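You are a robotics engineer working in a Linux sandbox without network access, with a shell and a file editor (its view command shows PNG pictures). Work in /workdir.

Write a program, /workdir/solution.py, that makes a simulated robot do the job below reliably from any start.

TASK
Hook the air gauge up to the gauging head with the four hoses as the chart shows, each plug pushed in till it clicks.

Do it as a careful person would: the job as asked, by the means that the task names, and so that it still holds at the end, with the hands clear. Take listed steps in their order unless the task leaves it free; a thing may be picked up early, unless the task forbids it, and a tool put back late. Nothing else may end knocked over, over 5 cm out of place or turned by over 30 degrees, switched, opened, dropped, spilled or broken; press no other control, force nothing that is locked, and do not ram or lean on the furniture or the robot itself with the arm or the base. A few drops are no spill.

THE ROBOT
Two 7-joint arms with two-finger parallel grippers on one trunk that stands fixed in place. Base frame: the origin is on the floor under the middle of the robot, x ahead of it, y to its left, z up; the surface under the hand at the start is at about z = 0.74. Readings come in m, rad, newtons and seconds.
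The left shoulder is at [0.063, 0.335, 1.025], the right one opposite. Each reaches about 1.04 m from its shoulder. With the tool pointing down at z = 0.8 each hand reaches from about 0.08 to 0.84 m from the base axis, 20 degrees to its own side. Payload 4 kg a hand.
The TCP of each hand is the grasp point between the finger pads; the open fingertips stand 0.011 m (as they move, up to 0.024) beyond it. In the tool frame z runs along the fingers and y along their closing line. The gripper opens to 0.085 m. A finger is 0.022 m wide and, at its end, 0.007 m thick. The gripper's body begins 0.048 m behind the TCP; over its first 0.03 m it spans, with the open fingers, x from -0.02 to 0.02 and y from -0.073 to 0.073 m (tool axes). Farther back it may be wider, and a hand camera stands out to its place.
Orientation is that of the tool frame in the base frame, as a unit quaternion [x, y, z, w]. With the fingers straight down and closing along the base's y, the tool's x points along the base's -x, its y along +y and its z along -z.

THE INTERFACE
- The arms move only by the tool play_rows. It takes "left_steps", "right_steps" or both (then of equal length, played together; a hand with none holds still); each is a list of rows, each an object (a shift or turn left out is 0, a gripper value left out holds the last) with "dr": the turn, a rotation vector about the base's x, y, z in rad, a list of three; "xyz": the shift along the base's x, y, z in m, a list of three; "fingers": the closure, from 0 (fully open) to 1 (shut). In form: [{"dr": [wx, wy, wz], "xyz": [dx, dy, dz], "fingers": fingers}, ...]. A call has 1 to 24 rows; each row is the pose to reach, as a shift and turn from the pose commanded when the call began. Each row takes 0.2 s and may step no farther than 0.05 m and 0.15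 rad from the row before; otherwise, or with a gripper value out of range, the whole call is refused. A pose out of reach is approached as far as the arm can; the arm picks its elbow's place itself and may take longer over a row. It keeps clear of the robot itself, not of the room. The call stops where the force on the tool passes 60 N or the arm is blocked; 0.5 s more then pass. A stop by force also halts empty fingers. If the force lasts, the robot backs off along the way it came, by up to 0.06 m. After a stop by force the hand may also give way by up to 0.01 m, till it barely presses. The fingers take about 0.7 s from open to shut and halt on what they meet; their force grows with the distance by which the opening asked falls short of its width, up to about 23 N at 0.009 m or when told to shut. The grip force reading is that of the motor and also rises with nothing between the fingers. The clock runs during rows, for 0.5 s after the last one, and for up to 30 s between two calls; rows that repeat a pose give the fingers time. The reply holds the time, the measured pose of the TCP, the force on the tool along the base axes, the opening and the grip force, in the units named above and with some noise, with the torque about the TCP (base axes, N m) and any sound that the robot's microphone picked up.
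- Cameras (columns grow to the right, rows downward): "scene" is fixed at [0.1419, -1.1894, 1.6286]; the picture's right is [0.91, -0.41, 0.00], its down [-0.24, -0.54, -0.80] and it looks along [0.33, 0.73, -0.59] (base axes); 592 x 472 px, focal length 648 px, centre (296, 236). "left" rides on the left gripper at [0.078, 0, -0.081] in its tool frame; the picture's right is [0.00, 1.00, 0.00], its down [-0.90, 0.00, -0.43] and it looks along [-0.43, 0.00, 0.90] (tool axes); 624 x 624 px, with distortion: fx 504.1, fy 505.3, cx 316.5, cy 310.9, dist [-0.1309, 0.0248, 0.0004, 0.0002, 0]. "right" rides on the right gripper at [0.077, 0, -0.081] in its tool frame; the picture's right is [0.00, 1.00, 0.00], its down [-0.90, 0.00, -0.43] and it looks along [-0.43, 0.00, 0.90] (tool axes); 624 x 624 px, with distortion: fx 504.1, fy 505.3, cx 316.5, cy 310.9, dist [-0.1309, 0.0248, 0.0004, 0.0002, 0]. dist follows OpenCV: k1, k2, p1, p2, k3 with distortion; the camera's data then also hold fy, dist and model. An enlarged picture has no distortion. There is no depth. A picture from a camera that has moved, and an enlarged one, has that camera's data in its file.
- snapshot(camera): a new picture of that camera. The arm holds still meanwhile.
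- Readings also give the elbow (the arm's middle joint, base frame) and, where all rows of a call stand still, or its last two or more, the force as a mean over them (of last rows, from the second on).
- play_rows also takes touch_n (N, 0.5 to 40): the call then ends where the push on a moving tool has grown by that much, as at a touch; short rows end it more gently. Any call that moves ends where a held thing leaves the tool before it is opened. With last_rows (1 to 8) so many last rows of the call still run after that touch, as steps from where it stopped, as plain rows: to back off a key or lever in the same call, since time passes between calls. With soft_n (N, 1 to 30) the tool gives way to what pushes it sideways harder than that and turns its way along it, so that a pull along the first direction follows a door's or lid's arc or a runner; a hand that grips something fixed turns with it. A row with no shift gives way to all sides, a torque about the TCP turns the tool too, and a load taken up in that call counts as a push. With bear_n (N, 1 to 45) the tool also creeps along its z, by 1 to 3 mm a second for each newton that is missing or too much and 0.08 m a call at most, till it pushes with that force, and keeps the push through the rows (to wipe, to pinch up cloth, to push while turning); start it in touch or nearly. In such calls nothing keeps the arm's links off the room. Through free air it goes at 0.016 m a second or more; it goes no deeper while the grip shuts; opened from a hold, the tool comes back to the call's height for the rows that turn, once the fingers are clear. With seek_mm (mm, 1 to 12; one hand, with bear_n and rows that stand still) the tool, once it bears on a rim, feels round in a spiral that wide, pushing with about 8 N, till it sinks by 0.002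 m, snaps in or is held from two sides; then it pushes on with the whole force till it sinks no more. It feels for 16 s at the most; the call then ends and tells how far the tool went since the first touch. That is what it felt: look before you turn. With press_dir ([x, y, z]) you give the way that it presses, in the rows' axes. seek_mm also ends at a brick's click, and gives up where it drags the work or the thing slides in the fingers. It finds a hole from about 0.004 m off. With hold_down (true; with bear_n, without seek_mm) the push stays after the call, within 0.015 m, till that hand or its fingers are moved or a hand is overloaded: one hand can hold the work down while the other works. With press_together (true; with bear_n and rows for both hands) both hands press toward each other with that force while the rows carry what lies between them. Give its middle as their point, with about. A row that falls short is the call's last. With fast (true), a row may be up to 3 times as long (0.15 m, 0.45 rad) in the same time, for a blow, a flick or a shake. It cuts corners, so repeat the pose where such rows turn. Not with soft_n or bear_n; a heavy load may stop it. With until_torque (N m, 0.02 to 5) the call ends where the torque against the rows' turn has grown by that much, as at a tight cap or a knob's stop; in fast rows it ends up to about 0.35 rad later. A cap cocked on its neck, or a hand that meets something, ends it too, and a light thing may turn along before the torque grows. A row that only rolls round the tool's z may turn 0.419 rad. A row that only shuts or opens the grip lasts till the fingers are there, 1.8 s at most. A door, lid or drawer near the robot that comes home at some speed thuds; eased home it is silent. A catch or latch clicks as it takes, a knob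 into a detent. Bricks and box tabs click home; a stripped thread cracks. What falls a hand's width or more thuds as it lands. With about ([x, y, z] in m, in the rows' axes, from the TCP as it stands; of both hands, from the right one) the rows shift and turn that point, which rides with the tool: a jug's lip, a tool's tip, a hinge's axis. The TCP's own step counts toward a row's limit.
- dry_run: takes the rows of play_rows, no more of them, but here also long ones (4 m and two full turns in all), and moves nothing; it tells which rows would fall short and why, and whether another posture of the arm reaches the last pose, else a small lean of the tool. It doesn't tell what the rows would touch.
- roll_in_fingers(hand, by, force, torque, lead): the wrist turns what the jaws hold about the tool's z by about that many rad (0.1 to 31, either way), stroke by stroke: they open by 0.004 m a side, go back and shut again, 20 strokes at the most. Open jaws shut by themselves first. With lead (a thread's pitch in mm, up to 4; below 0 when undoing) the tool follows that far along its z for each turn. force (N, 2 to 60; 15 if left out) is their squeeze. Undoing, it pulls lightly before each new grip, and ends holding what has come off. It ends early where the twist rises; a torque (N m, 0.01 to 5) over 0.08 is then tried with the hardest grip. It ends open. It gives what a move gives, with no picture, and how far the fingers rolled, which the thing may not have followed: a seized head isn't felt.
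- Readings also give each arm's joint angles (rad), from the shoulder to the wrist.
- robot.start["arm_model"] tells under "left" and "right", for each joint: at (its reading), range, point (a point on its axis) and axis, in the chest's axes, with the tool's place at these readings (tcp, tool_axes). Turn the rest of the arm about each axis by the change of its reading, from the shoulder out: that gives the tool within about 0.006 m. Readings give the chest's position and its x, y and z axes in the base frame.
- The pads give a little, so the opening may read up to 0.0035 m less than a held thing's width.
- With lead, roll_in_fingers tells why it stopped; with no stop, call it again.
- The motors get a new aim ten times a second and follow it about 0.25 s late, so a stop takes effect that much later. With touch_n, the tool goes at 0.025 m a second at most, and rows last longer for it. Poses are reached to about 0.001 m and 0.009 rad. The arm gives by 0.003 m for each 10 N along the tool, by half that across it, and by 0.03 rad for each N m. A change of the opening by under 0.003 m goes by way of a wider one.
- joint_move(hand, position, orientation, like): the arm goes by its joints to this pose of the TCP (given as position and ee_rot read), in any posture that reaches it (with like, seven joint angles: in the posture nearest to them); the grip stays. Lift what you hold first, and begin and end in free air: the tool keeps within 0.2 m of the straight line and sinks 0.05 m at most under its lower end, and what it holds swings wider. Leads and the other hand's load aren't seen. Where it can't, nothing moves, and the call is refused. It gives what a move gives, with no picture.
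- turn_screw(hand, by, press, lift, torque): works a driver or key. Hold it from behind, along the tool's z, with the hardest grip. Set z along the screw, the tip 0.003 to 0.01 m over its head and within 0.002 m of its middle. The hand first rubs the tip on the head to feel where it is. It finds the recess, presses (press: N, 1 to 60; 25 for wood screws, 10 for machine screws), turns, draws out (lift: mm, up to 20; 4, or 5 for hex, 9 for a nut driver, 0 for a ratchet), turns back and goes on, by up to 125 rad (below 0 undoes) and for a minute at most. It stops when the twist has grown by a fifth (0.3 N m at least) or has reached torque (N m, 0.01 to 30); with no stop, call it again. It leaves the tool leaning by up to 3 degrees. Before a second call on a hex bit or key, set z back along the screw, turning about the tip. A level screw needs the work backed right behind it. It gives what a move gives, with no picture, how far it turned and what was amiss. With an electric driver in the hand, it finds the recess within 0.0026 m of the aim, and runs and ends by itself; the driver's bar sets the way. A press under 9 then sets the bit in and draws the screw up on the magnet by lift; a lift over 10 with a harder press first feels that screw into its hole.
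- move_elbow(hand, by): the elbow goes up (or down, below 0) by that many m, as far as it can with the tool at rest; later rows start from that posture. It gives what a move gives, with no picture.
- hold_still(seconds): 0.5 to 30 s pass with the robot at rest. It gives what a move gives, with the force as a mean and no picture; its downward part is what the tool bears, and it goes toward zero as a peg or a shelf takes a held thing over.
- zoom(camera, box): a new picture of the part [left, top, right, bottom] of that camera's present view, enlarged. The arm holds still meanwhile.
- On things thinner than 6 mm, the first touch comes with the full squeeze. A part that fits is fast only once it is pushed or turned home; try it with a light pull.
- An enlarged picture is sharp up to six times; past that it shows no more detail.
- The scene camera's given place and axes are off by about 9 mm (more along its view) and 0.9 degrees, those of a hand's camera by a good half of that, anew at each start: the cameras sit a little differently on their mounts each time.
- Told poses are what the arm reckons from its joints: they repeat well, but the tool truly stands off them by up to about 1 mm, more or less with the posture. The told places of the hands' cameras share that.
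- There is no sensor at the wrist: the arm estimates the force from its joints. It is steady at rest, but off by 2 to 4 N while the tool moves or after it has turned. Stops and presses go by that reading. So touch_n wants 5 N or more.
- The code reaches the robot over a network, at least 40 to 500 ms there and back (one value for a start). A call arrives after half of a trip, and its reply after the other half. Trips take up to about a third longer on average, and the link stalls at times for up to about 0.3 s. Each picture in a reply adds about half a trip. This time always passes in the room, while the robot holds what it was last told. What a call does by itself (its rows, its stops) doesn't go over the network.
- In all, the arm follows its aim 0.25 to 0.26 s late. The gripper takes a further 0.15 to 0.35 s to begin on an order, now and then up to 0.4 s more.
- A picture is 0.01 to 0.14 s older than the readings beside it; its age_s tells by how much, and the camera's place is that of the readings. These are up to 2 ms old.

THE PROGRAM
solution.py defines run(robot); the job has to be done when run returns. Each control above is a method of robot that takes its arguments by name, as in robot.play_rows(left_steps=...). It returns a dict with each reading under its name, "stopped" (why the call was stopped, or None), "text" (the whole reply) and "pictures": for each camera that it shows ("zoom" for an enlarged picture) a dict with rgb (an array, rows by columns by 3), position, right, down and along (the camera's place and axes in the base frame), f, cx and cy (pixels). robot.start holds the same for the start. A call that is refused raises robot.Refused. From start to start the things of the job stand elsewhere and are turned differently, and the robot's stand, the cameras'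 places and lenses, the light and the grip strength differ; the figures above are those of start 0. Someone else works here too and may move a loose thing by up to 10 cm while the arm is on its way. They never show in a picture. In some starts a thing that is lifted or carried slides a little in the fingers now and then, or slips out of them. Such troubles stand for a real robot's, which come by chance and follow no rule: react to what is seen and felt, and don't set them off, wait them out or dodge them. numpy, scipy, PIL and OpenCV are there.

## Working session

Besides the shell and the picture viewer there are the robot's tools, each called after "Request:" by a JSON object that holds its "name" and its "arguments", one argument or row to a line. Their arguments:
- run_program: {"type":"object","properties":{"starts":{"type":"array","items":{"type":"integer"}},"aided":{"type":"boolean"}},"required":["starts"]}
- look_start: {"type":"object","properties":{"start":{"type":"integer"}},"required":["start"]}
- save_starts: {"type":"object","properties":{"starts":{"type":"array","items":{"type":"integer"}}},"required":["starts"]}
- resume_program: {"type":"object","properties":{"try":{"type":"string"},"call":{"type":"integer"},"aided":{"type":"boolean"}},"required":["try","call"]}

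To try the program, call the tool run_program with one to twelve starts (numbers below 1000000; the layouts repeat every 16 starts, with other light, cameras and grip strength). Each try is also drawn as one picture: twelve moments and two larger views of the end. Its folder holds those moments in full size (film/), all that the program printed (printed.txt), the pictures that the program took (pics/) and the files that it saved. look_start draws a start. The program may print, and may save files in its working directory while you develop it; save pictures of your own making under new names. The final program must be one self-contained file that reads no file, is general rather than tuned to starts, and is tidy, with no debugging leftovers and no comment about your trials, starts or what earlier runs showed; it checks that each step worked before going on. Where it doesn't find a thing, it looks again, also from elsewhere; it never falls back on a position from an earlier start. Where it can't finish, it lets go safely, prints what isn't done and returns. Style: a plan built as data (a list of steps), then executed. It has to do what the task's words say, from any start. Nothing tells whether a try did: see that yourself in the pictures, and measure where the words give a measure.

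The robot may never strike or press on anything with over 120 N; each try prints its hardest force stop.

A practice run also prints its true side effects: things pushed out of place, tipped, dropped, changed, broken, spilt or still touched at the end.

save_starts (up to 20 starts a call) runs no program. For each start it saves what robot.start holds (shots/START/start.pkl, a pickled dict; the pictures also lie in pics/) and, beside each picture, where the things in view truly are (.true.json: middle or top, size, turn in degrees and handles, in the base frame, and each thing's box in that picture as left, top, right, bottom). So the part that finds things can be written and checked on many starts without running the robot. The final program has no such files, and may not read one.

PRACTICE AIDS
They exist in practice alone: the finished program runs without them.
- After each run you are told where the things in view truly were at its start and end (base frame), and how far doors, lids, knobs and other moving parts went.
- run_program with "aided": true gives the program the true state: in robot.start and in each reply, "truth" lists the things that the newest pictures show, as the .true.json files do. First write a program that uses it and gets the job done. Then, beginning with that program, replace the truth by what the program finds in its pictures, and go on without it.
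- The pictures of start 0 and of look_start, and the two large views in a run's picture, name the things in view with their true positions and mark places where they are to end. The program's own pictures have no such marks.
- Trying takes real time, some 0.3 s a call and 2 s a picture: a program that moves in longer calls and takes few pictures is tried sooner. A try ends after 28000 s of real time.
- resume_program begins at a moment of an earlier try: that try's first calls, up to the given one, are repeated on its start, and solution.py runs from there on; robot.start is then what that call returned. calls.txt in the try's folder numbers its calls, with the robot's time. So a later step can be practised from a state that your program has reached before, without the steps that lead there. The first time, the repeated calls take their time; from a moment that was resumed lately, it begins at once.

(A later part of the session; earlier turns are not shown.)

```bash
            views = [view for view in (self.look_out(arm, lookout) for lookout in LOOKOUTS[:3]) if view]
            for view, colour in product(views, COLOURS):
                for plug in self.loose_plugs(arm, view, colour, 0.65):
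                    over[colour] |= lying_over(views, plug)
                    self.last_seen[colour] = min(plug.centre, self.last_seen.get(colour, plug.centre), key=lambda p: abs(p[1]))
        boxes = self.arms[0].boxes
        front = (boxes["gauge"].middle + boxes["head"].middle) / 2 - [0.15, 0, 0]
        left = set(COLOURS)
        note('order', over, self.last_seen)
        while left:
            colour = min(sorted(left), key=lambda c: (len(over[c] & left), np.linalg.norm(self.last_seen.get(c, 9) - front)))
            left.remove(colour)
            self.links += sorted((Link(colour, *port) for port in self.chart[colour].items()),
                                 key=lambda link: abs((boxes[link.box].port(link.index) - self.last_seen.get(colour, front))[1]))

    # Taking a plug

    def find(self, colour):
        """Loose plugs of that colour: looks first where one was last seen, then all over the bench."""
        hint = self.last_seen.get(colour, np.zeros(3))
        places = sorted(product(self.arms, LOOKOUTS), key=lambda place: (
            place[1][2] != 0, place[0].side * hint[1] < 0,
            np.hypot(place[1][0] + 0.08 - hint[0], place[1][1] * place[0].side - hint[1])))
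        doubtful = []
        for arm, lookout in places:
            view = self.look_out(arm, lookout)
            plugs = self.loose_plugs(arm, view, colour, 0.45) if view else []
            note('find', arm.hand, lookout, [(p.centre, round(p.yaw, 2), round(p.agreement, 2)) for p in plugs])
            if any(plug.agreement > 0.65 for plug in plugs):
                return [plug for plug in plugs if plug.agreement > 0.65]
            doubtful += [plug for plug in plugs if arm.boxes["chart"].distance(plug.centre) > 0]
        if not doubtful:
            raise Trouble("no loose plug of that colour was found")
        return [max(doubtful, key=lambda plug: plug.agreement)]

    def look_again(self, arm, plug):
        """The view from here and that plug in it, if it is still about where it was."""
        view = arm.look()
        plugs = self.loose_plugs(arm, view, plug.colour, 0.5, plug.centre)
        return view, min(plugs, key=lambda p: np.linalg.norm(p.centre - plug.centre), default=None)

    def best_roll(self, arm, link, held):
        """The roll about the plug with which this arm can push it home in that port, or None."""
        box, shape = arm.boxes[link.box], hand_shape(PLUG_OPENINGS[0])
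        poses = {roll: at_port(box, box.port(link.index), held, 0, roll) for roll in np.arange(-0.6, 0.61, 0.05)}
        possible = [roll for roll, pose in poses.items() if arm.reaches(pose) and arm.clearance(pose, shape) > 0.0025
                    and arm.reaches((pose[0] - (STANDOFF + TIP) * box.inward, pose[1]))]
        return min(possible, default=None, key=lambda roll: abs(roll) + 12 * max(0, arm.stretch(poses[roll]) - 0.67)
                   + 60 * max(0, 0.008 - arm.clearance(poses[roll], shape)))

    def can_take(self, arm, plug, link):
        return arm.fits(on_bench(plug.centre, plug.yaw, LEAN), PLUG_OPENINGS[-1]) and \
            self.best_roll(arm, link, nominal_hold(link.colour)) is not None

    def grip(self, arm, pose, opening, radius):
        """From over the pose, comes down and shuts on a thing of that radius. If it gets none, it goes up again."""
        arm.open_to(opening)
        if arm.go(raised(pose, arm.pose[0][2] - pose[0][2])) and arm.come_down(pose):
            arm.open_to(0)
            note('grip', arm.pose[0][2] - pose[0][2], arm.read('opening'), arm.read('grip_force'))
            if arm.holds(radius):
                return True
            arm.open_to(opening)
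        note('grip failed', arm.pose[0][2] - pose[0][2])
        arm.go(raised(arm.pose, HOVER))
        return False

    def take(self, arm, plug):
        """Tries to take the plug; tells "held", "gone" (it no longer lies there) or "blocked"."""
        self.use(arm).open_to(PLUG_OPENINGS[0])
        for _ in range(3):
            pose = on_bench(plug.centre, plug.yaw, LEAN)
            if not arm.fits(pose, PLUG_OPENINGS[-1]) or not arm.travel(raised(pose, HOVER)):
                return "blocked"
            before, (view, plug) = plug, self.look_again(arm, plug)
            if plug is None:
                return "gone"
            note('hover', plug.centre, round(plug.yaw, 2), round(plug.agreement, 2))
            self.last_seen[plug.colour] = plug.centre
            if np.linalg.norm(plug.centre - before.centre) < 0.012 and plug.axis @ before.axis > 0.98:
                break
        else:
            return "gone"
        pose = on_bench(plug.centre, plug.yaw, LEAN)
        for opening in PLUG_OPENINGS:
            if arm.fits(pose, opening) and finger_room(view, plug.centre, plug.yaw, PLUG_RADIUS, opening):
                if self.grip(arm, pose, opening, PLUG_RADIUS):
                    return "held"
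                now = self.look_again(arm, plug)[1]
                return "blocked" if now and np.linalg.norm(now.centre - plug.centre) < 0.008 else "gone"
        return "blocked"

    def openness(self, arm, view, hose, plug):
        """From 0 to 1: how freely the plug could be taken if it lay there."""
        pose = on_bench(plug.centre, plug.yaw, LEAN)
        if not (arm.reaches(pose) and 0.36 < plug.centre[0] and abs(plug.centre[1]) < 0.54):
            return 0.0
        offsets = np.array(list(product(np.arange(-0.032, 0.033, 0.004), repeat=2)))
        points = at_height(plug.centre, BENCH_Z + HOSE_RADIUS) + np.c_[offsets, np.zeros(len(offsets))]
        foreign = clutter_at([view], points) & (np.linalg.norm(points[:, None] - hose, axis=2).min(1) > 0.012)
        room = np.linalg.norm(offsets[foreign], axis=1).min(initial=0.035 if view.shows(plug.centre) else 0.028)
        return min(room / 0.035, arm.clearance(pose, hand_shape(PLUG_OPENINGS[0])) / 0.03)

    def plan_tug(self, arm, view, plug):
        """Where to grip the hose and where to draw it, so that its plug comes to lie in the open; or None."""
        hose = follow_hose([view], plug)
        own = np.vstack([at_height(plug.place([s, 0, 0]), hose[0, 2]) for s in (0.025, 0.012, 0, -0.012)] + [hose])
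        anchors = [arm.boxes[link.box].port(link.index) for link in self.done if link.colour == plug.colour]
        grips = []
        for k in range(2, len(hose) - 1):
            yaw = np.arctan(np.tan(yaw_of(hose[k - 1] - hose[k + 1])))
            if arm.fits(on_bench(hose[k], yaw, 0), HOSE_OPENING, 0.008) and colour_at([view], hose[k - 1:k + 2], plug.colour).min() > 0.5 \
                    and finger_room(view, hose[k], yaw, HOSE_RADIUS + 0.001, HOSE_OPENING):
                grips.append((k, yaw))
        options = []
        for (k, yaw), way, length in product(grips[:7:3], np.arange(0, 6.28, np.pi / 6), (0.05, 0.09, 0.14, 0.2)):
            by = length * heading(way)
            if hose[k, 0] + by[0] < 0.31 or any(np.linalg.norm(hose[k] + by - anchor) > HOSE_LENGTH - 0.06 - 0.01 * k for anchor in anchors):
                continue
            limp = dragged(np.vstack([own[2], hose[:k + 1]]), by)
            if_limp = self.openness(arm, view, own, level_plug(plug.colour, limp[0], yaw_of(limp[0] - limp[1])))
            for turn in (0, -0.7, 0.7):
                start, end = on_bench(hose[k], yaw, 0), raised(on_bench(hose[k] + by, yaw + turn, 0), 0.012)
                if all(arm.fits(pose, 0, 0.008) for pose in between([start, end], 0.05)):
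                    spin = Rot.from_euler("z", turn).as_matrix()
                    if_stiff = self.openness(arm, view, own, plug.carried(hose[k] + by - spin @ hose[k], spin))
                    options.append((if_limp + if_stiff + min(if_limp, if_stiff) - 2 * length - 0.3 * abs(turn) - 0.02 * k, start, end, k, if_limp, if_stiff))
        best = max(options, key=lambda option: option[0], default=None)
        note('tug', len(hose), [g[0] for g in grips], best and (best[0], best[1][0], best[2][0], round(tool_yaw(best[2][1]) - tool_yaw(best[1][1]), 2), best[3:]))
        return best and best[1:3]

    def tug(self, plug):
        """Draws a plug that can't be taken where it lies into the open by its hose."""
        for arm, back in product(self.arms_for(plug.centre), (0.09, 0.03)):
            pose = aimed_at(plug.centre - back * plug.axis, tool_axes(0, 0, 0.15 * arm.side), 0.34)
            pose = at_height(np.clip(pose[0], [0.36, -1, 0], [0.68, 1, 2]), 1.0), pose[1]
            if not (arm.fits(pose, PLUG_OPENINGS[0], 0.01) and self.use(arm).travel(pose)):
                continue
            view, now = self.look_again(arm, plug)
            plan = self.plan_tug(arm, view, now or plug)
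            if plan and arm.travel(raised(plan[0], HOVER)):
                if self.grip(arm, plan[0], HOSE_OPENING, HOSE_RADIUS):
                    arm.go(raised(arm.pose, 0.012), plan[1], raised(plan[1], -0.008))
                    arm.open_to(HOSE_OPENING)
                    self.last_seen[plug.colour] = plug.centre + plan[1][0] - plan[0][0]
                    arm.go(raised(arm.pose, HOVER))
                return

    def fetch(self, link):
        """Gets a plug of the link's colour into a hand that can take it to the port, and returns that arm."""
        for _ in range(6):
            port = self.arms[0].boxes[link.box].port(link.index)
            plugs = sorted(self.find(link.colour), key=lambda plug: np.linalg.norm(plug.centre - port))
            outcome = "blocked"
            for plug, arm in product(plugs, self.arms_for(plugs[0].centre)):
                if outcome == "blocked" and self.can_take(arm, plug, link):
                    outcome = self.take(arm, plug)
                    note('take', arm.hand, outcome)
                    if outcome == "held":
                        return arm
            if outcome == "blocked":
                self.tug(plugs[0])
        raise Trouble("the plug could not be taken")

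    # Plugging in

    def push_home(self, arm, box, port, held):
        """With the plug lined up at the port or partly in it, pushes till it clicks. Tells whether it did."""
        def out():
            position, axes = arm.pose
            return box.inward @ (port - position - axes @ held.centre) - SHOULDER

        if out() > 0.007:
            arm.shift(box.inward, np.arange(0.002, out() - 0.003, 0.002), touch_n=12)
            note('enter', round(out(), 4), arm.read('ft_force'), bool(arm.reply['stopped']))
            if out() > 0.0105:
                return False
        for depth in (out() + 0.005, 0.004, 0.003, 0.003):
            if "snap" in (arm.reply.get("heard") or "") or -arm.read("ft_force") @ box.inward > 32:
                break
            arm.shift(box.inward, np.linspace(0, depth, 7)[1:], touch_n=30)
            note('push', round(out(), 4), arm.read('ft_force'), arm.reply.get('heard'))
        return "snap" in (arm.reply.get("heard") or "")

    def let_go_at_port(self, arm):
        force = arm.read("ft_force")
        arm.shift(force / 3000, [0.5, 1])
        note('relax', arm.read('ft_force'))
        arm.open_to(PLUG_OPENINGS[0])
        position, axes = arm.pose
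        arm.go((position - 0.045 * axes[:, 2], axes))

    def plug_in(self, arm, link):
        """Carries the held plug to its port and pushes it in. Tells whether it clicked."""
        box, held = arm.boxes[link.box], nominal_hold(link.colour)
        port, roll = box.port(link.index), self.best_roll(arm, link, held)
        waiting = STANDOFF + TIP - SHOULDER
        if not arm.travel(at_port(box, port, held, waiting, roll), trailing=True):
            return False
        for _ in range(5):
            if not arm.holds(PLUG_RADIUS):
                return False
            (position, axes), view = arm.pose, arm.look_at_fingertips()
            seen = held_plug(view, held.carried(position, axes))
            expected, held = held, seen.carried(-axes.T @ position, axes.T)
            ring = locate_ring(view, box, link.index, size=0.0055, reach=0.006)
            port, roll = port if ring is None else ring, self.best_roll(arm, link, held)
            note('held', held.centre * 1000, round(np.degrees(np.arcsin((tool_axes(0, LEAN) @ held.axis)[2])), 1), round(seen.agreement, 2), None if ring is None else (ring - box.port(link.index)) * 1000, roll and round(roll, 2))
            if seen.agreement < 0.5 or roll is None or held.centre[2] > FINGERTIP + 0.001:
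                return False
            if np.linalg.norm(held.centre - expected.centre) < 0.005 and held.axis @ expected.axis > 0.995:
                if not arm.go(at_port(box, port, held, TIP - SHOULDER + 0.003, roll), step=0.012):
                    return False
                if self.push_home(arm, box, port, held):
                    self.let_go_at_port(arm)
                    return True
                arm.shift(-box.inward, np.arange(0.004, 0.033, 0.004))
            if not arm.go(at_port(box, port, held, waiting, roll), step=0.012):
                return False
        return False

    def put_back(self, arm, pose):
        """Lays down what the hand still holds where it was taken, and lifts the open hand."""
        if arm.read("opening") > 0.002:
            arm.travel(raised(pose, HOVER), trailing=True)
            arm.come_down(on_bench(arm.pose[0], 0, LEAN))
        arm.open_to(PLUG_OPENINGS[0])
        arm.go(raised(arm.pose, max(0.01, CARRY_Z - arm.pose[0][2])))

    def inspect(self, arm, link, view):
        """The plug in the link's port, and whether it is home."""
        plug, out = plug_in_port(view, link.colour, arm.boxes[link.box], link.index)
        note('inspect', link, plug and (round(out, 4), round(plug.agreement, 2)))
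        return plug, plug is not None and out < 0.002

    def connect(self, link):
        for _ in range(4):
            arm = self.fetch(link)
            taken_at = arm.pose
            if self.plug_in(arm, link):
                if self.inspect(arm, link, arm.look())[0]:
                    self.done.add(link)
                    return
            else:
                self.put_back(arm, taken_at)
        raise Trouble("the plug did not click home")

    def check_all(self):
        for name in PORT_NAMES:
            arm = self.use(self.arms_for(self.arms[0].boxes[name].middle * 0 + [0, 1 if name == "gauge" else -1, 0])[0])
            box = arm.boxes[name]
            arm.travel(aimed_at(box.middle - 0.02 * box.inward, tool_axes(box.yaw, 0.1), 0.25))
            view = arm.look()
            for link in self.links:
                if link.box == name:
                    self.inspect(arm, link, view)

    def finish(self):
        for arm in self.arms:
            arm.park()


def execute(plan):
    """Does the steps in turn and returns what is to be said about those that failed."""
    failures = []
    for step in plan:
        note('STEP', step.words)
        try:
            step.action(*step.arguments)
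        except Trouble as trouble:
            failures.append(f"{step.words}: {trouble}")
    return failures


def run(robot):
    job = Job(robot)
    failures = execute([Step(f"get the {arm.hand} arm ready", job.get_ready, [arm]) for arm in job.arms]
                       + [Step(f"survey with the {arm.hand} camera", job.survey, [arm]) for arm in job.arms]
                       + [Step("read the chart", job.study_chart, []), Step("choose the order", job.order_hoses, [])])
    failures += execute([Step(describe(link), job.connect, [link]) for link in job.links]
                        + [Step("check", job.check_all, []), Step("finish", job.finish, [])])
    print(failures)
E
cat > dev/proxy.py <<'E'


import pickle, time
np.set_printoptions(suppress=True, precision=4, linewidth=250)
class Proxy:
    def __init__(s, robot):
        s.r=robot; s.start=robot.start; s.Refused=robot.Refused; s.log=[]; s.n=0; s.lines=[]; s.t=0
    def __getattr__(s, name):
        f=getattr(s.r,name)
        def call(**kw):
            r=f(**kw); s.n+=1; s.t=r.get('t',s.t)
            s.log.append((name,kw,r))
            if r.get('stopped') and 'as much as was asked' not in r['stopped']: note('!STOP', r['stopped'][:160])
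            if r.get('heard') and r['heard']!='snap': note('!heard', r['heard'])
            if 'out of reach' in r['text']: note('!short', [l for l in r['text'].split('\n') if 'out of reach' in l][0][:170])
            return r
        return call
def note(*a):
    import re
    P.lines.append('[%d %.0f] '%(P.n,P.t)+re.sub(r'array|np\.float64','',' '.join(str(x) for x in a)))
_run=run
def run(robot):
    global P
    P=Proxy(robot)
    try: _run(P)
    finally:
        open('notes.txt','w').write('\n'.join(P.lines)+'\n')
        pickle.dump(P.log, open('log.pkl','wb'))
E
cat > dev/mk.sh <<'E'
#!/bin/bash
cd /workdir; cat src/a_base.py src/b_ports.py src/c_plugs.py src/c2_chart.py src/d_arm.py src/f_job.py "$@" > solution.py; python -c "
import solution"; rm -rf __pycache__
E
dev/mk.sh dev/proxy.py; wc solution.py; df -h /workdir | tail -1; du -sh runs/008*
```

```text
 1141  7091 59541 solution.py
/dev/vda        252G  2.0G   80G   3% /
81M	runs/008_start4
71M	runs/008_start7
```

Request:
{"name": "run_program", "arguments": {
  "starts": [7,0],
  "aided": true
}}

```text
start 7: the program ran to its end; ended at 540 s after 305 calls; force stops 0; side effects: none; picture: runs/009_start7/film.png
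truly, at the start (base frame, m): red hose middle [0.523, -0.304, 0.743]; red plug middle [0.667, -0.262, 0.747], turned -86.0 degrees; red plug middle [0.671, -0.326, 0.747], turned -86.0 degrees; blue hose middle [0.444, 0.476, 0.743]; blue plug middle [0.59, 0.444, 0.747], turned -115.0 degrees; blue plug middle [0.564, 0.386, 0.747], turned -114.0 degrees; yellow hose middle [0.673, 0.358, 0.743]; yellow plug middle [0.827, 0.366, 0.747], turned -125.0 degrees; yellow plug middle [0.791, 0.314, 0.747], turned -125.0 degrees; green hose middle [0.521, -0.48, 0.743]; green plug middle [0.644, -0.395, 0.747], turned -68.0 degrees; green plug middle [0.668, -0.454, 0.747], turned -68.0 degrees; air gauge middle [0.649, 0.12, 0.9], turned -84.0 degrees; gauging head middle [0.708, -0.115, 0.816], turned -86.0 degrees
truly, at the end (base frame, m): red hose middle [0.519, 0.012, 0.761]; red plug middle [0.559, 0.187, 0.78], turned -84.0 degrees; blue hose middle [0.474, 0.02, 0.758]; blue plug middle [0.621, -0.046, 0.78], turned -87.0 degrees; blue plug middle [0.564, 0.137, 0.78], turned -84.0 degrees; yellow hose middle [0.502, -0.061, 0.766]; yellow plug middle [0.63, -0.195, 0.78], turned -87.0 degrees; yellow plug middle [0.569, 0.087, 0.78], turned -84.0 degrees; green hose middle [0.473, -0.06, 0.761]; green plug middle [0.574, 0.037, 0.78], turned -84.0 degrees
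[]

start 0: the program ran to its end; ended at 608 s after 365 calls; force stops 0; side effects: none; picture: runs/009_start0/film.png
truly, at the start (base frame, m): red hose middle [0.54, -0.318, 0.743]; red plug middle [0.689, -0.329, 0.747], turned -107.0 degrees; red plug middle [0.67, -0.391, 0.747], turned -107.0 degrees; blue hose middle [0.493, 0.311, 0.743]; blue plug middle [0.626, 0.38, 0.747], turned -75.0 degrees; blue plug middle [0.643, 0.318, 0.747], turned -75.0 degrees; yellow hose middle [0.344, 0.225, 0.744]; yellow plug middle [0.479, 0.29, 0.747], turned -76.0 degrees; yellow plug middle [0.494, 0.227, 0.747], turned -77.0 degrees; green hose middle [0.378, -0.539, 0.743]; green plug middle [0.493, -0.443, 0.747], turned -63.0 degrees; green plug middle [0.522, -0.5, 0.747], turned -63.0 degrees; gauging head middle [0.622, -0.178, 0.816], turned -101.0 degrees; air gauge middle [0.601, 0.065, 0.9], turned -93.0 degrees
truly, at the end (base frame, m): red hose middle [0.447, -0.018, 0.771]; red plug middle [0.522, 0.144, 0.78], turned -91.0 degrees; red plug middle [0.536, -0.187, 0.78], turned -102.0 degrees; blue hose middle [0.413, -0.005, 0.765]; blue plug middle [0.555, -0.089, 0.78], turned -101.0 degrees; blue plug middle [0.519, 0.094, 0.779], turned -93.0 degrees; yellow hose middle [0.421, -0.093, 0.758]; yellow plug middle [0.526, -0.236, 0.78], turned -102.0 degrees; yellow plug middle [0.517, 0.044, 0.78], turned -92.0 degrees; green hose middle [0.4, -0.079, 0.759]; green plug middle [0.515, -0.006, 0.78], turned -92.0 degrees
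[]
```

```bash
cd /workdir; ls; ls runs | tail; wc -l src/*.py; cat runs/009_start7/notes.txt | cut -c1-220 | head -120
```

```text
dev
pics
runs
shots
solution.py
src
start0
005_start3
005_start5
005_start6
005_start8
006_start1
007_start1
008_start4
008_start7
009_start0
009_start7
  135 src/a_base.py
  125 src/b_ports.py
   65 src/c2_chart.py
  220 src/c_plugs.py
  172 src/d_arm.py
  396 src/f_job.py
 1113 total
[0 0] STEP get the left arm ready
[2 17] STEP get the right arm ready
[4 32] STEP survey with the left camera
[25 61] survey 9 [-0.001  -0.0014  0.0058  0.0012  0.0064  0.0071] 0.0005568355208839437 {'head': (([ 0.6381, -0.12  ,  0.7802]), (0.065)), 'gauge': (([0.5794, 0.1134, 0.7802]), (0.097))}
[25 61] STEP survey with the right camera
[51 100] survey 9 [ 0.0027 -0.005   0.0071  0.0082  0.0125 -0.0042] 0.0005505930785786326 {'gauge': (([0.5782, 0.1132, 0.78  ]), (0.097)), 'head': (([ 0.637 , -0.1202,  0.78  ]), (0.065))}
[51 100] STEP read the chart
[54 106] chart ({'red': {'gauge': 0, 'head': 2}, 'blue': {'gauge': 1, 'head': 0}, 'yellow': {'gauge': 2, 'head': 3}, 'green': {'gauge': 3, 'head': 1}}, ([ 0.8847, -0.3015,  0.74  ]))
[54 106] STEP choose the order
[75 144] order {'red': set(), 'yellow': set(), 'green': set(), 'blue': set()} {'red': ([ 0.664 , -0.2622,  0.7471]), 'green': ([ 0.6418, -0.3953,  0.747 ]), 'yellow': ([0.7903, 0.3136, 0.7469]), 'blue': ([0.5627, 0.3863,
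[75 144] STEP red hose into port C of the head
[82 159] find right (0.6, 0.44, 0.0) [(([ 0.6687, -0.3264,  0.7472]), (0.07), (0.98)), (([ 0.6644, -0.2625,  0.7471]), (0.08), (0.97))]
[86 164] hover [ 0.6678 -0.3262  0.748 ] 0.07 0.97
[91 175] grip 0.0013619494430252566 0.014 27.9
[91 175] take right held
[94 179] held [-3.3199  0.2591 21.7721] 0.5 0.84 None 0.0
[96 184] enter 0.0063 [-3.4 -0.4 -0.7] False
[97 186] push -0.0003 [-13.2  -2.2   4.1] snap
[98 187] relax [-4.8  1.5 -0.1]
[101 191] inspect Link(colour='red', box='head', index=2) ((0.0012), (0.87))
[101 191] STEP red hose into port 1 of the gauge
[104 196] find right (0.6, 0.44, 0.0) [(([ 0.6167, -0.2452,  0.7464]), (-0.38), (0.95))]
[108 202] tug 28 [2, 3, 4, 5, 6, 7, 8, 15, 16, 17, 18, 19, 21, 22, 23, 24, 25, 26] ((2.86), ([ 0.5722, -0.2259,  0.7635]), ([ 0.5289, -0.2009,  0.7755]), (0.0), (2, (1.0), (1.0)))
[114 218] grip 0.0020000000000000018 0.0039 27.9
[120 226] find right (0.38, 0.12, 0.0) [(([ 0.5805, -0.2304,  0.7471]), (-0.81), (0.9))]
[124 233] hover [ 0.5799 -0.2299  0.748 ] -0.83 0.98
[129 244] grip 0.0011619494430252786 0.014 27.8
[129 244] take right held
[133 249] held [-2.655   0.4636 21.2914] 1.3 0.82 None 0.0
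[135 254] enter 0.0063 [-2.1 -1.1  1.3] False
[136 256] push -0.0007 [-10.3  -4.9   2. ] snap
[137 257] relax [-4.   0.6  0. ]
[140 260] inspect Link(colour='red', box='gauge', index=0) ((0.0002), (0.86))
[140 260] STEP blue hose into port 2 of the gauge
[148 275] find left (0.38, 0.4, 0.0) [(([0.5624, 0.3865, 0.7471]), (-0.43), (0.82)), (([0.5884, 0.4443, 0.7472]), (-0.42), (0.92))]
[153 282] hover [0.5621 0.3871 0.7479] -0.43 0.89
[158 293] grip 0.0015619494430252345 0.014 27.5
[158 293] take left held
[161 297] held [-2.7797  0.158  21.3699] 0.8 0.84 [-0.0284  0.292  -0.1913] 0.0
[163 302] enter 0.0062 [-5.9 -1.   1.3] False
[164 304] push -0.0001 [-13.7   1.8   3.3] snap
[165 305] relax [-5.7 -0.1 -0.3]
[168 308] inspect Link(colour='blue', box='gauge', index=1) ((0.0009), (0.86))
[168 308] STEP blue hose into port A of the head
[171 313] find left (0.38, 0.4, 0.0) [(([0.5496, 0.3908, 0.7473]), (0.66), (0.94))]
[175 318] hover [0.5488 0.3905 0.7483] 0.66 0.98
[180 328] grip 0.0012619494430252676 0.014 27.4
[180 328] take left held
[184 334] held [-2.9545 -0.2152 20.663 ] 0.8 0.83 [-0.0074  0.1144 -0.1441] 0.0
[186 338] enter 0.0063 [-4.7  1.2 -0.6] False
[187 340] push 0.0001 [-12.2   6.2   2.5] snap
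[188 341] relax [-3.5 -0.7 -1.2]
[191 345] inspect Link(colour='blue', box='head', index=0) ((0.0003), (0.88))
[191 345] STEP green hose into port B of the head
[196 355] find right (0.6, 0.44, 0.0) [(([ 0.6663, -0.4547,  0.7466]), (0.38), (0.94)), (([ 0.6417, -0.3954,  0.7469]), (0.39), (0.94))]
[199 359] hover [ 0.6409 -0.3958  0.7479] 0.39 0.97
[204 370] grip 0.0013619494430252566 0.014 28.7
[204 370] take right held
[208 375] held [-3.2577  0.1702 21.636 ] 1.1 0.88 None 0.0
[210 379] enter 0.006 [-5.2 -1.6  2.7] False
[211 381] push -0.0009 [-11.   -3.2   3.2] snap
[212 382] relax [-2.5 -0.1  0. ]
[215 386] inspect Link(colour='green', box='head', index=1) ((0.0001), (0.85))
[215 386] STEP green hose into port 4 of the gauge
[218 391] find right (0.6, 0.44, 0.0) [(([ 0.6246, -0.3904,  0.7463]), (-0.68), (0.96))]
[222 397] hover [ 0.6244 -0.3901  0.7476] -0.69 0.97
[227 407] grip 0.0013619494430252566 0.014 28.5
[227 407] take right held
[231 413] held [-2.5195  0.1268 21.1377] 1.3 0.83 None 0.0
[233 417] enter 0.0058 [-5.6 -2.2  1.6] False
[234 419] push -0.0003 [-10.7  -5.2   1.9] snap
[235 420] relax [-3.1 -2.5  0.3]
[238 424] inspect Link(colour='green', box='gauge', index=3) ((-0.0002), (0.86))
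[238 424] STEP yellow hose into port 3 of the gauge
[244 434] find left (0.6, 0.44, 0.0) [(([0.7905, 0.3137, 0.7469]), (-0.6), (0.92))]
[248 441] hover [0.7894 0.3145 0.7479] -0.61 0.93
[253 451] grip 0.0007619494430252116 0.014 28.1
[253 451] take left held
[259 460] held [-3.9378  0.0982 20.7349] 1.0 0.85 [-0.0247  0.2542  0.0713] 0.0
[261 465] enter 0.0056 [-5.4  0.9  1.5] False
[262 467] push -0.0007 [-12.6   1.5   3.3] snap
[263 468] relax [-5.2 -0.7 -0.2]
[266 471] inspect Link(colour='yellow', box='gauge', index=2) ((0.0008), (0.86))
[266 471] STEP yellow hose into port D of the head
[269 477] find left (0.6, 0.44, 0.0) []
[272 481] find left (0.38, 0.4, 0.0) [(([0.4806, 0.2827, 0.7472]), (0.43), (0.96))]
[277 488] hover [0.4805 0.2826 0.7479] 0.44 0.97
[282 499] grip 0.0012619494430252676 0.014 27.7
[282 499] take left held
[286 505] held [-2.4768  0.2135 20.974 ] 0.7 0.86 [-0.0183  0.2829 -0.427 ] -0.25
[288 509] enter 0.0065 [-6.9  3.1  1.4] False
[289 511] push -0.0 [-12.6   7.3   1.7] snap
[290 512] relax [-2.8 -1.2 -1.8]
[293 515] inspect Link(colour='yellow', box='head', index=3) ((0.0003), (0.85))
[293 515] STEP check
[296 520] inspect Link(colour='red', box='gauge', index=0) ((-0.0), (0.83))
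[296 520] inspect Link(colour='blue', box='gauge', index=1) ((0.0001), (0.82))
[296 520] inspect Link(colour='green', box='gauge', index=3) ((-0.0004), (0.81))
[296 520] inspect Link(colour='yellow', box='gauge', index=2) ((-0.0001), (0.8))
[303 534] inspect Link(colour='red', box='head', index=2) ((0.0005), (0.81))
[303 534] inspect Link(colour='blue', box='head', index=0) ((0.0002), (0.79))
[303 534] inspect Link(colour='green', box='head', index=1) ((0.0001), (0.81))
[303 534] inspect Link(colour='yellow', box='head', index=3) ((-0.0003), (0.8))
[303 534] STEP finish
```

```bash
cd /workdir; cat src/a_base.py src/d_arm.py
```

```text
"""Hooks the air gauge up to the gauging head with four hoses, as the chart shows.

Each hand camera is first calibrated on the instruments' ports and the chart is read. Then, plug by plug:
find it, take it from the bench, measure it in the fingers against its port and push it in till it clicks.
"""
from collections import namedtuple
from itertools import product

import cv2
import numpy as np
from scipy.optimize import least_squares, linear_sum_assignment
from scipy.spatial.transform import Rotation as Rot

UP = np.array([0.0, 0.0, 1.0])
BENCH_Z = 0.74

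# The instruments and the chart.
PORT_NAMES = {"gauge": "1234", "head": "ABCD"}
PORT_HEIGHT, PORT_PITCH, RING_RADIUS, BORE_RADIUS, LABEL_HEIGHT = 0.040, 0.050, 0.009, 0.004, 0.030
BAR_LENGTH, CIRCLE_RADIUS, SHEET_FOOT = 4.2, 0.42, 3.6  # on the chart, in row spacings
SOLIDS = {  # blocks, by two corners (inward from the front, leftward, up from the bench)
    "gauge": [((0, -0.105, 0), (0.14, 0.105, 0.09)), ((0.075, -0.095, 0), (0.135, 0.095, 0.32))],
    "head": [((0, -0.105, 0), (0.14, 0.105, 0.09)), ((0.03, -0.075, 0), (0.125, 0.095, 0.155))],
    "chart": [((0, -0.215, 0), (0.25, 0.215, 0.09)), ((0.03, -0.215, 0), (0.25, 0.215, 0.29))],
}

# The hoses and their plugs.
COLOURS = ("red", "yellow", "green", "blue")
HUES = {"red": 2.0, "yellow": 48.0, "green": 138.0, "blue": 222.0, "brass": 45.0}
HOSE_LENGTH, HOSE_RADIUS, PLUG_RADIUS, SHOULDER, TIP = 0.54, 0.00275, 0.007, 0.014, 0.027
PLUG_PARTS = (  # solids of revolution: (material, [(place along the axis from the body's middle, radius), ...])
    ("hose", [(-0.036, HOSE_RADIUS), (-0.024, HOSE_RADIUS)]),
    ("brass", [(-0.024, 0.004), (-SHOULDER, 0.0055)]),
    ("body", [(-SHOULDER, 0.006), (-0.013, PLUG_RADIUS), (0.013, PLUG_RADIUS), (SHOULDER, 0.006)]),
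    ("brass", [(SHOULDER, 0.0032), (0.025, 0.0032), (TIP, 0.0017)]),
)
PROBES = {  # points (mm along, sideways, toward the camera) for the rough search, by what should show there
    "body": [(s, t, 4) for s in (-11, -4, 4, 11) for t in (-5, 0, 5)] + [(12, 0, 7), (-12, 0, 7)],
    "brass": [(-17, -3, 4), (-17, 3, 4), (-17, 0, 5), (-21, 0, 4), (23, 0, 3), (25, 0, 2)],
    "hose": [(-29, 0, 2), (-34, 0, 2)],
    "beside": [(s, t, 0) for s, aside in ((-28, 5.5), (-21, 7), (-8, 9.5), (0, 9.5), (8, 9.5), (19, 6), (23, 6))
               for t in (-aside, aside)],
    "ahead": [(33, 0, 0), (35, -3, 0), (35, 3, 0), (40, 0, 0)],
}
EDGE_INSET = 0.4  # pixels by which blur draws a coloured edge inward

# The robot.
SIDE = {"left": 1.0, "right": -1.0}
FULL_OPENING, FINGERTIP, PAD_HALF, WRIST = 0.085, 0.0235, 0.011, 0.31
CAMERA_AT = np.array([0.078, 0.0, -0.081])
POSTURE = [-1.3, 0.75, -1.5, 1.7, -2.3, -1.1, -0.3]  # elbow out and wrist flipped: no joint near its end
ELBOW_OUT = 1.0  # rad from straight up, about the line from shoulder to wrist

# The way of working.
LEAN = 0.26  # of the hand on a plug, so that the finger links clear the instrument's face
HELD_AT = np.array([-0.003, 0.0, 0.020])  # a held plug's middle in the tool frame
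CARRY_Z, HOVER, STANDOFF = 0.87, 0.078, 0.028
PLUG_OPENINGS, HOSE_OPENING = (0.028, 0.020), 0.016
LOOKOUTS = [(0.38, 0.40, 0.0), (0.60, 0.44, 0.0), (0.38, 0.12, 0.0), (0.38, -0.14, 0.0),  # x, outward y, outward yaw
            (0.42, 0.56, 0.3), (0.50, 0.54, -0.6), (0.36, 0.24, -0.6), (0.70, 0.46, -0.3)]


def unit(v):
    return np.asarray(v, float) / np.linalg.norm(v)


def heading(yaw):
    return np.array([np.cos(yaw), np.sin(yaw), 0.0])


def yaw_of(direction):
    return np.arctan2(direction[1], direction[0])


def at_height(point, z):
    return np.r_[point[:2], z]


def tool_axes(yaw=0.0, lean=0.0, roll=0.0):
    """Fingers down, then leaning ahead, rolled about the heading and turned to that heading."""
    return Rot.from_euler("ZXY", [yaw, roll, -lean]).as_matrix() @ np.diag([-1.0, 1.0, -1.0])


class View:
    """A picture with its camera, corrected by the mounting error (shift, turn) found for it."""

    def __init__(self, picture, mount, gain):
        self.rgb = picture["rgb"].astype(np.float32) * np.float32(gain)
        self.told_at = np.asarray(picture["position"], float)
        self.told_axes = np.array([picture["right"], picture["down"], picture["along"]], float).T
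        self.focal = np.array([picture["f"], picture.get("fy", picture["f"])], float)
        self.centre = np.array([picture["cx"], picture["cy"]], float)
        self.dist = np.asarray(picture.get("dist", np.zeros(5)), float)
        self.set_mount(mount)

    def set_mount(self, mount):
        self.at = self.told_at + self.told_axes @ mount[:3]
        self.axes = self.told_axes @ Rot.from_rotvec(mount[3:]).as_matrix()

    def project(self, points):
        q = (np.asarray(points, float) - self.at) @ self.axes
        depth = np.maximum(q[..., 2], 1e-4)
        x, y = np.clip(q[..., 0] / depth, -1.3, 1.3), np.clip(q[..., 1] / depth, -1.3, 1.3)
        k1, k2, p1, p2, k3 = self.dist
        r2 = x * x + y * y
        gain = 1 + r2 * (k1 + r2 * (k2 + r2 * k3))
        return np.stack([x * gain + 2 * p1 * x * y + p2 * (r2 + 2 * x * x),
                         y * gain + p1 * (r2 + 2 * y * y) + 2 * p2 * x * y], -1) * self.focal + self.centre

    def scale(self, point):
        """Pixels to the metre there."""
        return self.focal[0] / np.linalg.norm(point - self.at)

    def rays(self, pixels):
        flat = (np.asarray(pixels, float).reshape(-1, 1, 2) - self.centre) / self.focal
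        flat = cv2.undistortPointsIter(flat, np.eye(3), self.dist, None, None, (3, 30, 1e-10)).reshape(-1, 2)
        return np.c_[flat, np.ones(len(flat))] @ self.axes.T

    def on_level(self, pixels, z):
        rays = self.rays(pixels)
        return self.at + rays * ((z - self.at[2]) / np.minimum(rays[:, 2], -1e-6))[:, None]

    def shows(self, points, margin=0):
        pixels = self.project(points)
        return np.all((pixels >= margin) & (pixels <= np.array(self.rgb.shape[1::-1]) - 1 - margin), -1)

    def sample(self, pixels, image=None):
        grid = np.float32(pixels).reshape(-1, *np.shape(pixels)[-2:])
        seen = cv2.remap(self.rgb if image is None else image, grid, None, cv2.INTER_LINEAR)
        return seen.reshape(*np.shape(pixels)[:-1], 3)

    def patch(self, origin, across, down, half, step):
        """The plane through origin, seen square on."""
        a, b = np.meshgrid(np.arange(-half[0], half[0] + 1) * step, np.arange(-half[1], half[1] + 1) * step)
        return self.sample(self.project(origin + a[..., None] * across + b[..., None] * down))


def between(poses, step):
    """The way through the poses in even steps, without the first. A pose is (TCP position, tool axes)."""
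    way = []
    for (p0, a0), (p1, a1) in zip(poses, poses[1:]):
        turn = Rot.from_matrix(a1 @ a0.T).as_rotvec()
        count = int(np.ceil(max(np.linalg.norm(p1 - p0) / step, np.linalg.norm(turn) / 0.12)))
        way += [(p0 + (p1 - p0) * (k + 1) / count, Rot.from_rotvec(turn * (k + 1) / count).as_matrix() @ a0)
                for k in range(count)]
    return way


def raised(pose, by):
    return pose[0] + by * UP, pose[1]


def tool_yaw(axes):
    return yaw_of(axes[:, 1] * [1, 1, 0] @ np.array([[0, -1, 0], [1, 0, 0], [0, 0, 1]]))


def aimed_at(target, axes, distance):
    """The pose with those axes in which the hand camera has the target in the middle of its picture."""
    return target - axes @ (CAMERA_AT + distance * unit([-0.43, 0, 0.9])), axes


def on_bench(point, yaw, lean):
    """The pose in which the fingertips touch the bench round that point."""
    axes = tool_axes(yaw, lean)
    return at_height(point - axes @ HELD_AT, BENCH_Z + FINGERTIP * np.cos(lean) + PAD_HALF * np.sin(lean)), axes


def at_port(box, port, held, out, roll):
    """The pose that holds the plug in line with the port, so far out from home."""
    axes = tool_axes(box.yaw, LEAN, roll)
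    axes = Rot.align_vectors([box.inward], [axes @ held.axis])[0].as_matrix() @ axes
    return port - (SHOULDER + out) * box.inward - axes @ held.centre, axes


def hand_shape(opening):
    """Points on the outside of the fingers, the camera and the wrist, in the tool frame."""
    z = np.arange(0.024, -0.075, -0.007)
    half_x = np.where(z > -0.013, PAD_HALF, 0.02)
    half_y = np.interp(-z, [-0.024, 0.028, 0.05, 0.07], [opening / 2 + 0.007, opening / 2 + 0.032] + [max(0.067, opening / 2 + 0.032)] * 2)
    fingers = [np.c_[x * half_x, y * half_y, z] for x in (-1, 1) for y in np.linspace(-1, 1, 9)]
    wrist = [0.05 * heading(turn) - back * UP for turn in np.arange(0, 6.28, 0.4) for back in np.arange(0.075, 0.37, 0.03)]
    camera = [CAMERA_AT + corner for corner in product((-0.03, 0.03), (-0.03, 0, 0.03), (-0.08, -0.03, 0.03))]
    return np.vstack(fingers + wrist + camera + [(-0.056, y, -0.1) for y in (-0.02, 0.02)])


class Arm:
    """One arm with its hand camera, and the instruments where that camera found them."""

    def __init__(self, robot, hand):
        self.robot, self.hand, self.side, self.reply = robot, hand, SIDE[hand], robot.start
        self.shoulder = np.array([0.063, 0.335 * self.side, 1.025])
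        self.rest = np.array([0.42, 0.55 * self.side, 1.05]), tool_axes(0, 0.35)
        self.mount, self.gain, self.boxes = np.zeros(6), None, {}

    def read(self, name):
        return np.array(self.reply[f"{self.hand}_{name}"], float)

    @property
    def pose(self):
        return self.read("position"), Rot.from_quat(self.read("ee_rot")).as_matrix()

    def is_at(self, pose):
        position, axes = self.pose
        return np.linalg.norm(position - pose[0]) < 0.006 and Rot.from_matrix(axes @ pose[1].T).magnitude() < 0.04

    def holds(self, radius):
        return -0.0038 < self.read("opening") - 2 * radius < 0.002 and self.read("grip_force") > 8

    def look(self):
        picture = self.robot.snapshot(camera=self.hand)["pictures"][self.hand]
        if self.gain is None:
            self.gain = grey_gain(picture["rgb"])
        return View(picture, self.mount, self.gain)

    def look_at_fingertips(self):
        return View(self.robot.zoom(camera=self.hand, box=[187, 300, 447, 560])["pictures"]["zoom"], self.mount, self.gain)

    def stretch(self, pose):
        return np.linalg.norm(pose[0] - WRIST * pose[1][:, 2] - self.shoulder)

    def reaches(self, pose):
        return 0.262 < self.stretch(pose) < 0.722 and -2.7 < self.side * tool_yaw(pose[1]) < 1.6

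    def clearance(self, pose, shape, trailing=False):
        """How far the hand, and with trailing the hose that hangs from it, is from the instruments and the chart."""
        points = pose[0] + shape @ pose[1].T
        if trailing:
            points = np.vstack([points, at_height(pose[0], BENCH_Z)])
        return min((box.distance(points) for box in self.boxes.values()), default=1.0)

    def fits(self, pose, opening, margin=0.004):
        return self.reaches(pose) and self.clearance(pose, hand_shape(opening)) > margin

    def play(self, rows, **options):
        self.reply = self.robot.play_rows(**{f"{self.hand}_steps": rows}, **options)

    def open_to(self, width):
        self.play([{"fingers": float(np.clip(1 - width / FULL_OPENING, 0, 1))}])

    def shift(self, direction, distances, **options):
        """Goes along a line, by these distances from the pose last commanded."""
        self.play([{"xyz": (direction * distance).tolist()} for distance in distances], **options)

    def follow(self, way):
        position, axes = self.pose
        self.play([{"xyz": (p - position).tolist(), "dr": Rot.from_matrix(a @ axes.T).as_rotvec().tolist()} for p, a in way])
        return not self.reply["stopped"] and self.is_at(way[-1])

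    def go(self, *poses, step=0.02):
        """Goes straight through the poses and comes to rest. Tells whether it got there."""
        way = between([self.pose, *poses], step) + [poses[-1]] * 2
        return all(self.follow(way[first:first + 24]) for first in range(0, len(way), 24))

    def keep_elbow_out(self):
        position, axes = self.pose
        line = unit(position - WRIST * axes[:, 2] - self.shoulder)
        top = unit(UP - line * line[2])
        up, out = np.array([top, self.side * np.cross(top, line)]) @ (self.read("elbow") - self.shoulder)
        if out > 0 and abs(np.arctan2(out, up) - ELBOW_OUT) > 0.25:
            self.reply = self.robot.move_elbow(hand=self.hand, by=float(top[2] * (np.hypot(up, out) * np.cos(ELBOW_OUT) - up)))

    def route(self, goal, trailing):
        """The shortest way to the goal that is in reach and clear: up, along (maybe before the instruments), down."""
        start, shape = self.pose, hand_shape(self.read("opening"))
        first, last = (raised(pose, max(0, CARRY_Z - pose[0][2])) for pose in (start, goal))
        margin = min(0.025, *(self.clearance(pose, shape, trailing) - 0.002 for pose in (start, goal)))
        lane = min((box.port(i)[0] for box in self.boxes.values() for i in (0, 3)), default=0.5) - 0.09
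        leaving = [[]] + [[(np.array([lane, first[0][1] + out * self.side, first[0][2]]), tool_axes(tool_yaw(first[1]) / 2))] for out in (0, 0.1)]
        arriving = [[]] + [[(np.array([lane, last[0][1] + out * self.side, last[0][2]]), tool_axes(tool_yaw(last[1]) / 2))] for out in (0, 0.1)]
        ways = [between([start, first, *a, *b, last, goal], 0.04) for a, b in product(leaving, arriving)]
        for way in sorted(ways, key=len):
            if all(self.reaches(pose) or not self.reaches(start) for pose in way) and \
                    all(self.clearance(pose, shape, trailing) > margin for pose in way):
                return way
        return None

    def travel(self, goal, trailing=False):
        """Goes to the goal round what stands on the bench. Tells whether it got there."""
        way = self.route(goal, trailing) if self.reaches(goal) else None
        if way is None:
            return False
        for first in range(0, len(way), 6):
            if self.pose[0][2] > CARRY_Z - 0.04:
                self.keep_elbow_out()
            if not self.follow(way[first:first + 6] + ([goal] * 2 if first + 6 >= len(way) else [])):
                return False
        return True

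    def come_down(self, pose):
        """From over the pose, feels its way down. Tells whether it touched the bench and nothing higher."""
        for _ in range(2):
            depth = self.pose[0][2] - pose[0][2]
            fast = np.linspace(0, depth - 0.012, 15)[1:] if depth > 0.016 else []
            self.shift(-UP, np.r_[fast, np.linspace(max(depth - 0.010, 0.002), depth + 0.006, 9)], touch_n=8)
            if self.pose[0][2] < pose[0][2] + 0.003:
                self.shift(UP, [0.001])
                return True
        return False

    def park(self):
        """Goes aside, where it is out of the other arm's way, and makes sure of its posture."""
        if not self.is_at(self.rest) and not self.travel(self.rest):
            position, axes = self.pose
            self.go((at_height(position, max(position[2], 1.1)), axes), self.rest, step=0.04)
        if np.abs(self.read("joint angles") - POSTURE).max() > 1.0:
            self.reply = self.robot.joint_move(hand=self.hand, position=self.rest[0].tolist(), like=POSTURE,
                                               orientation=Rot.from_matrix(self.rest[1]).as_quat().tolist())
```

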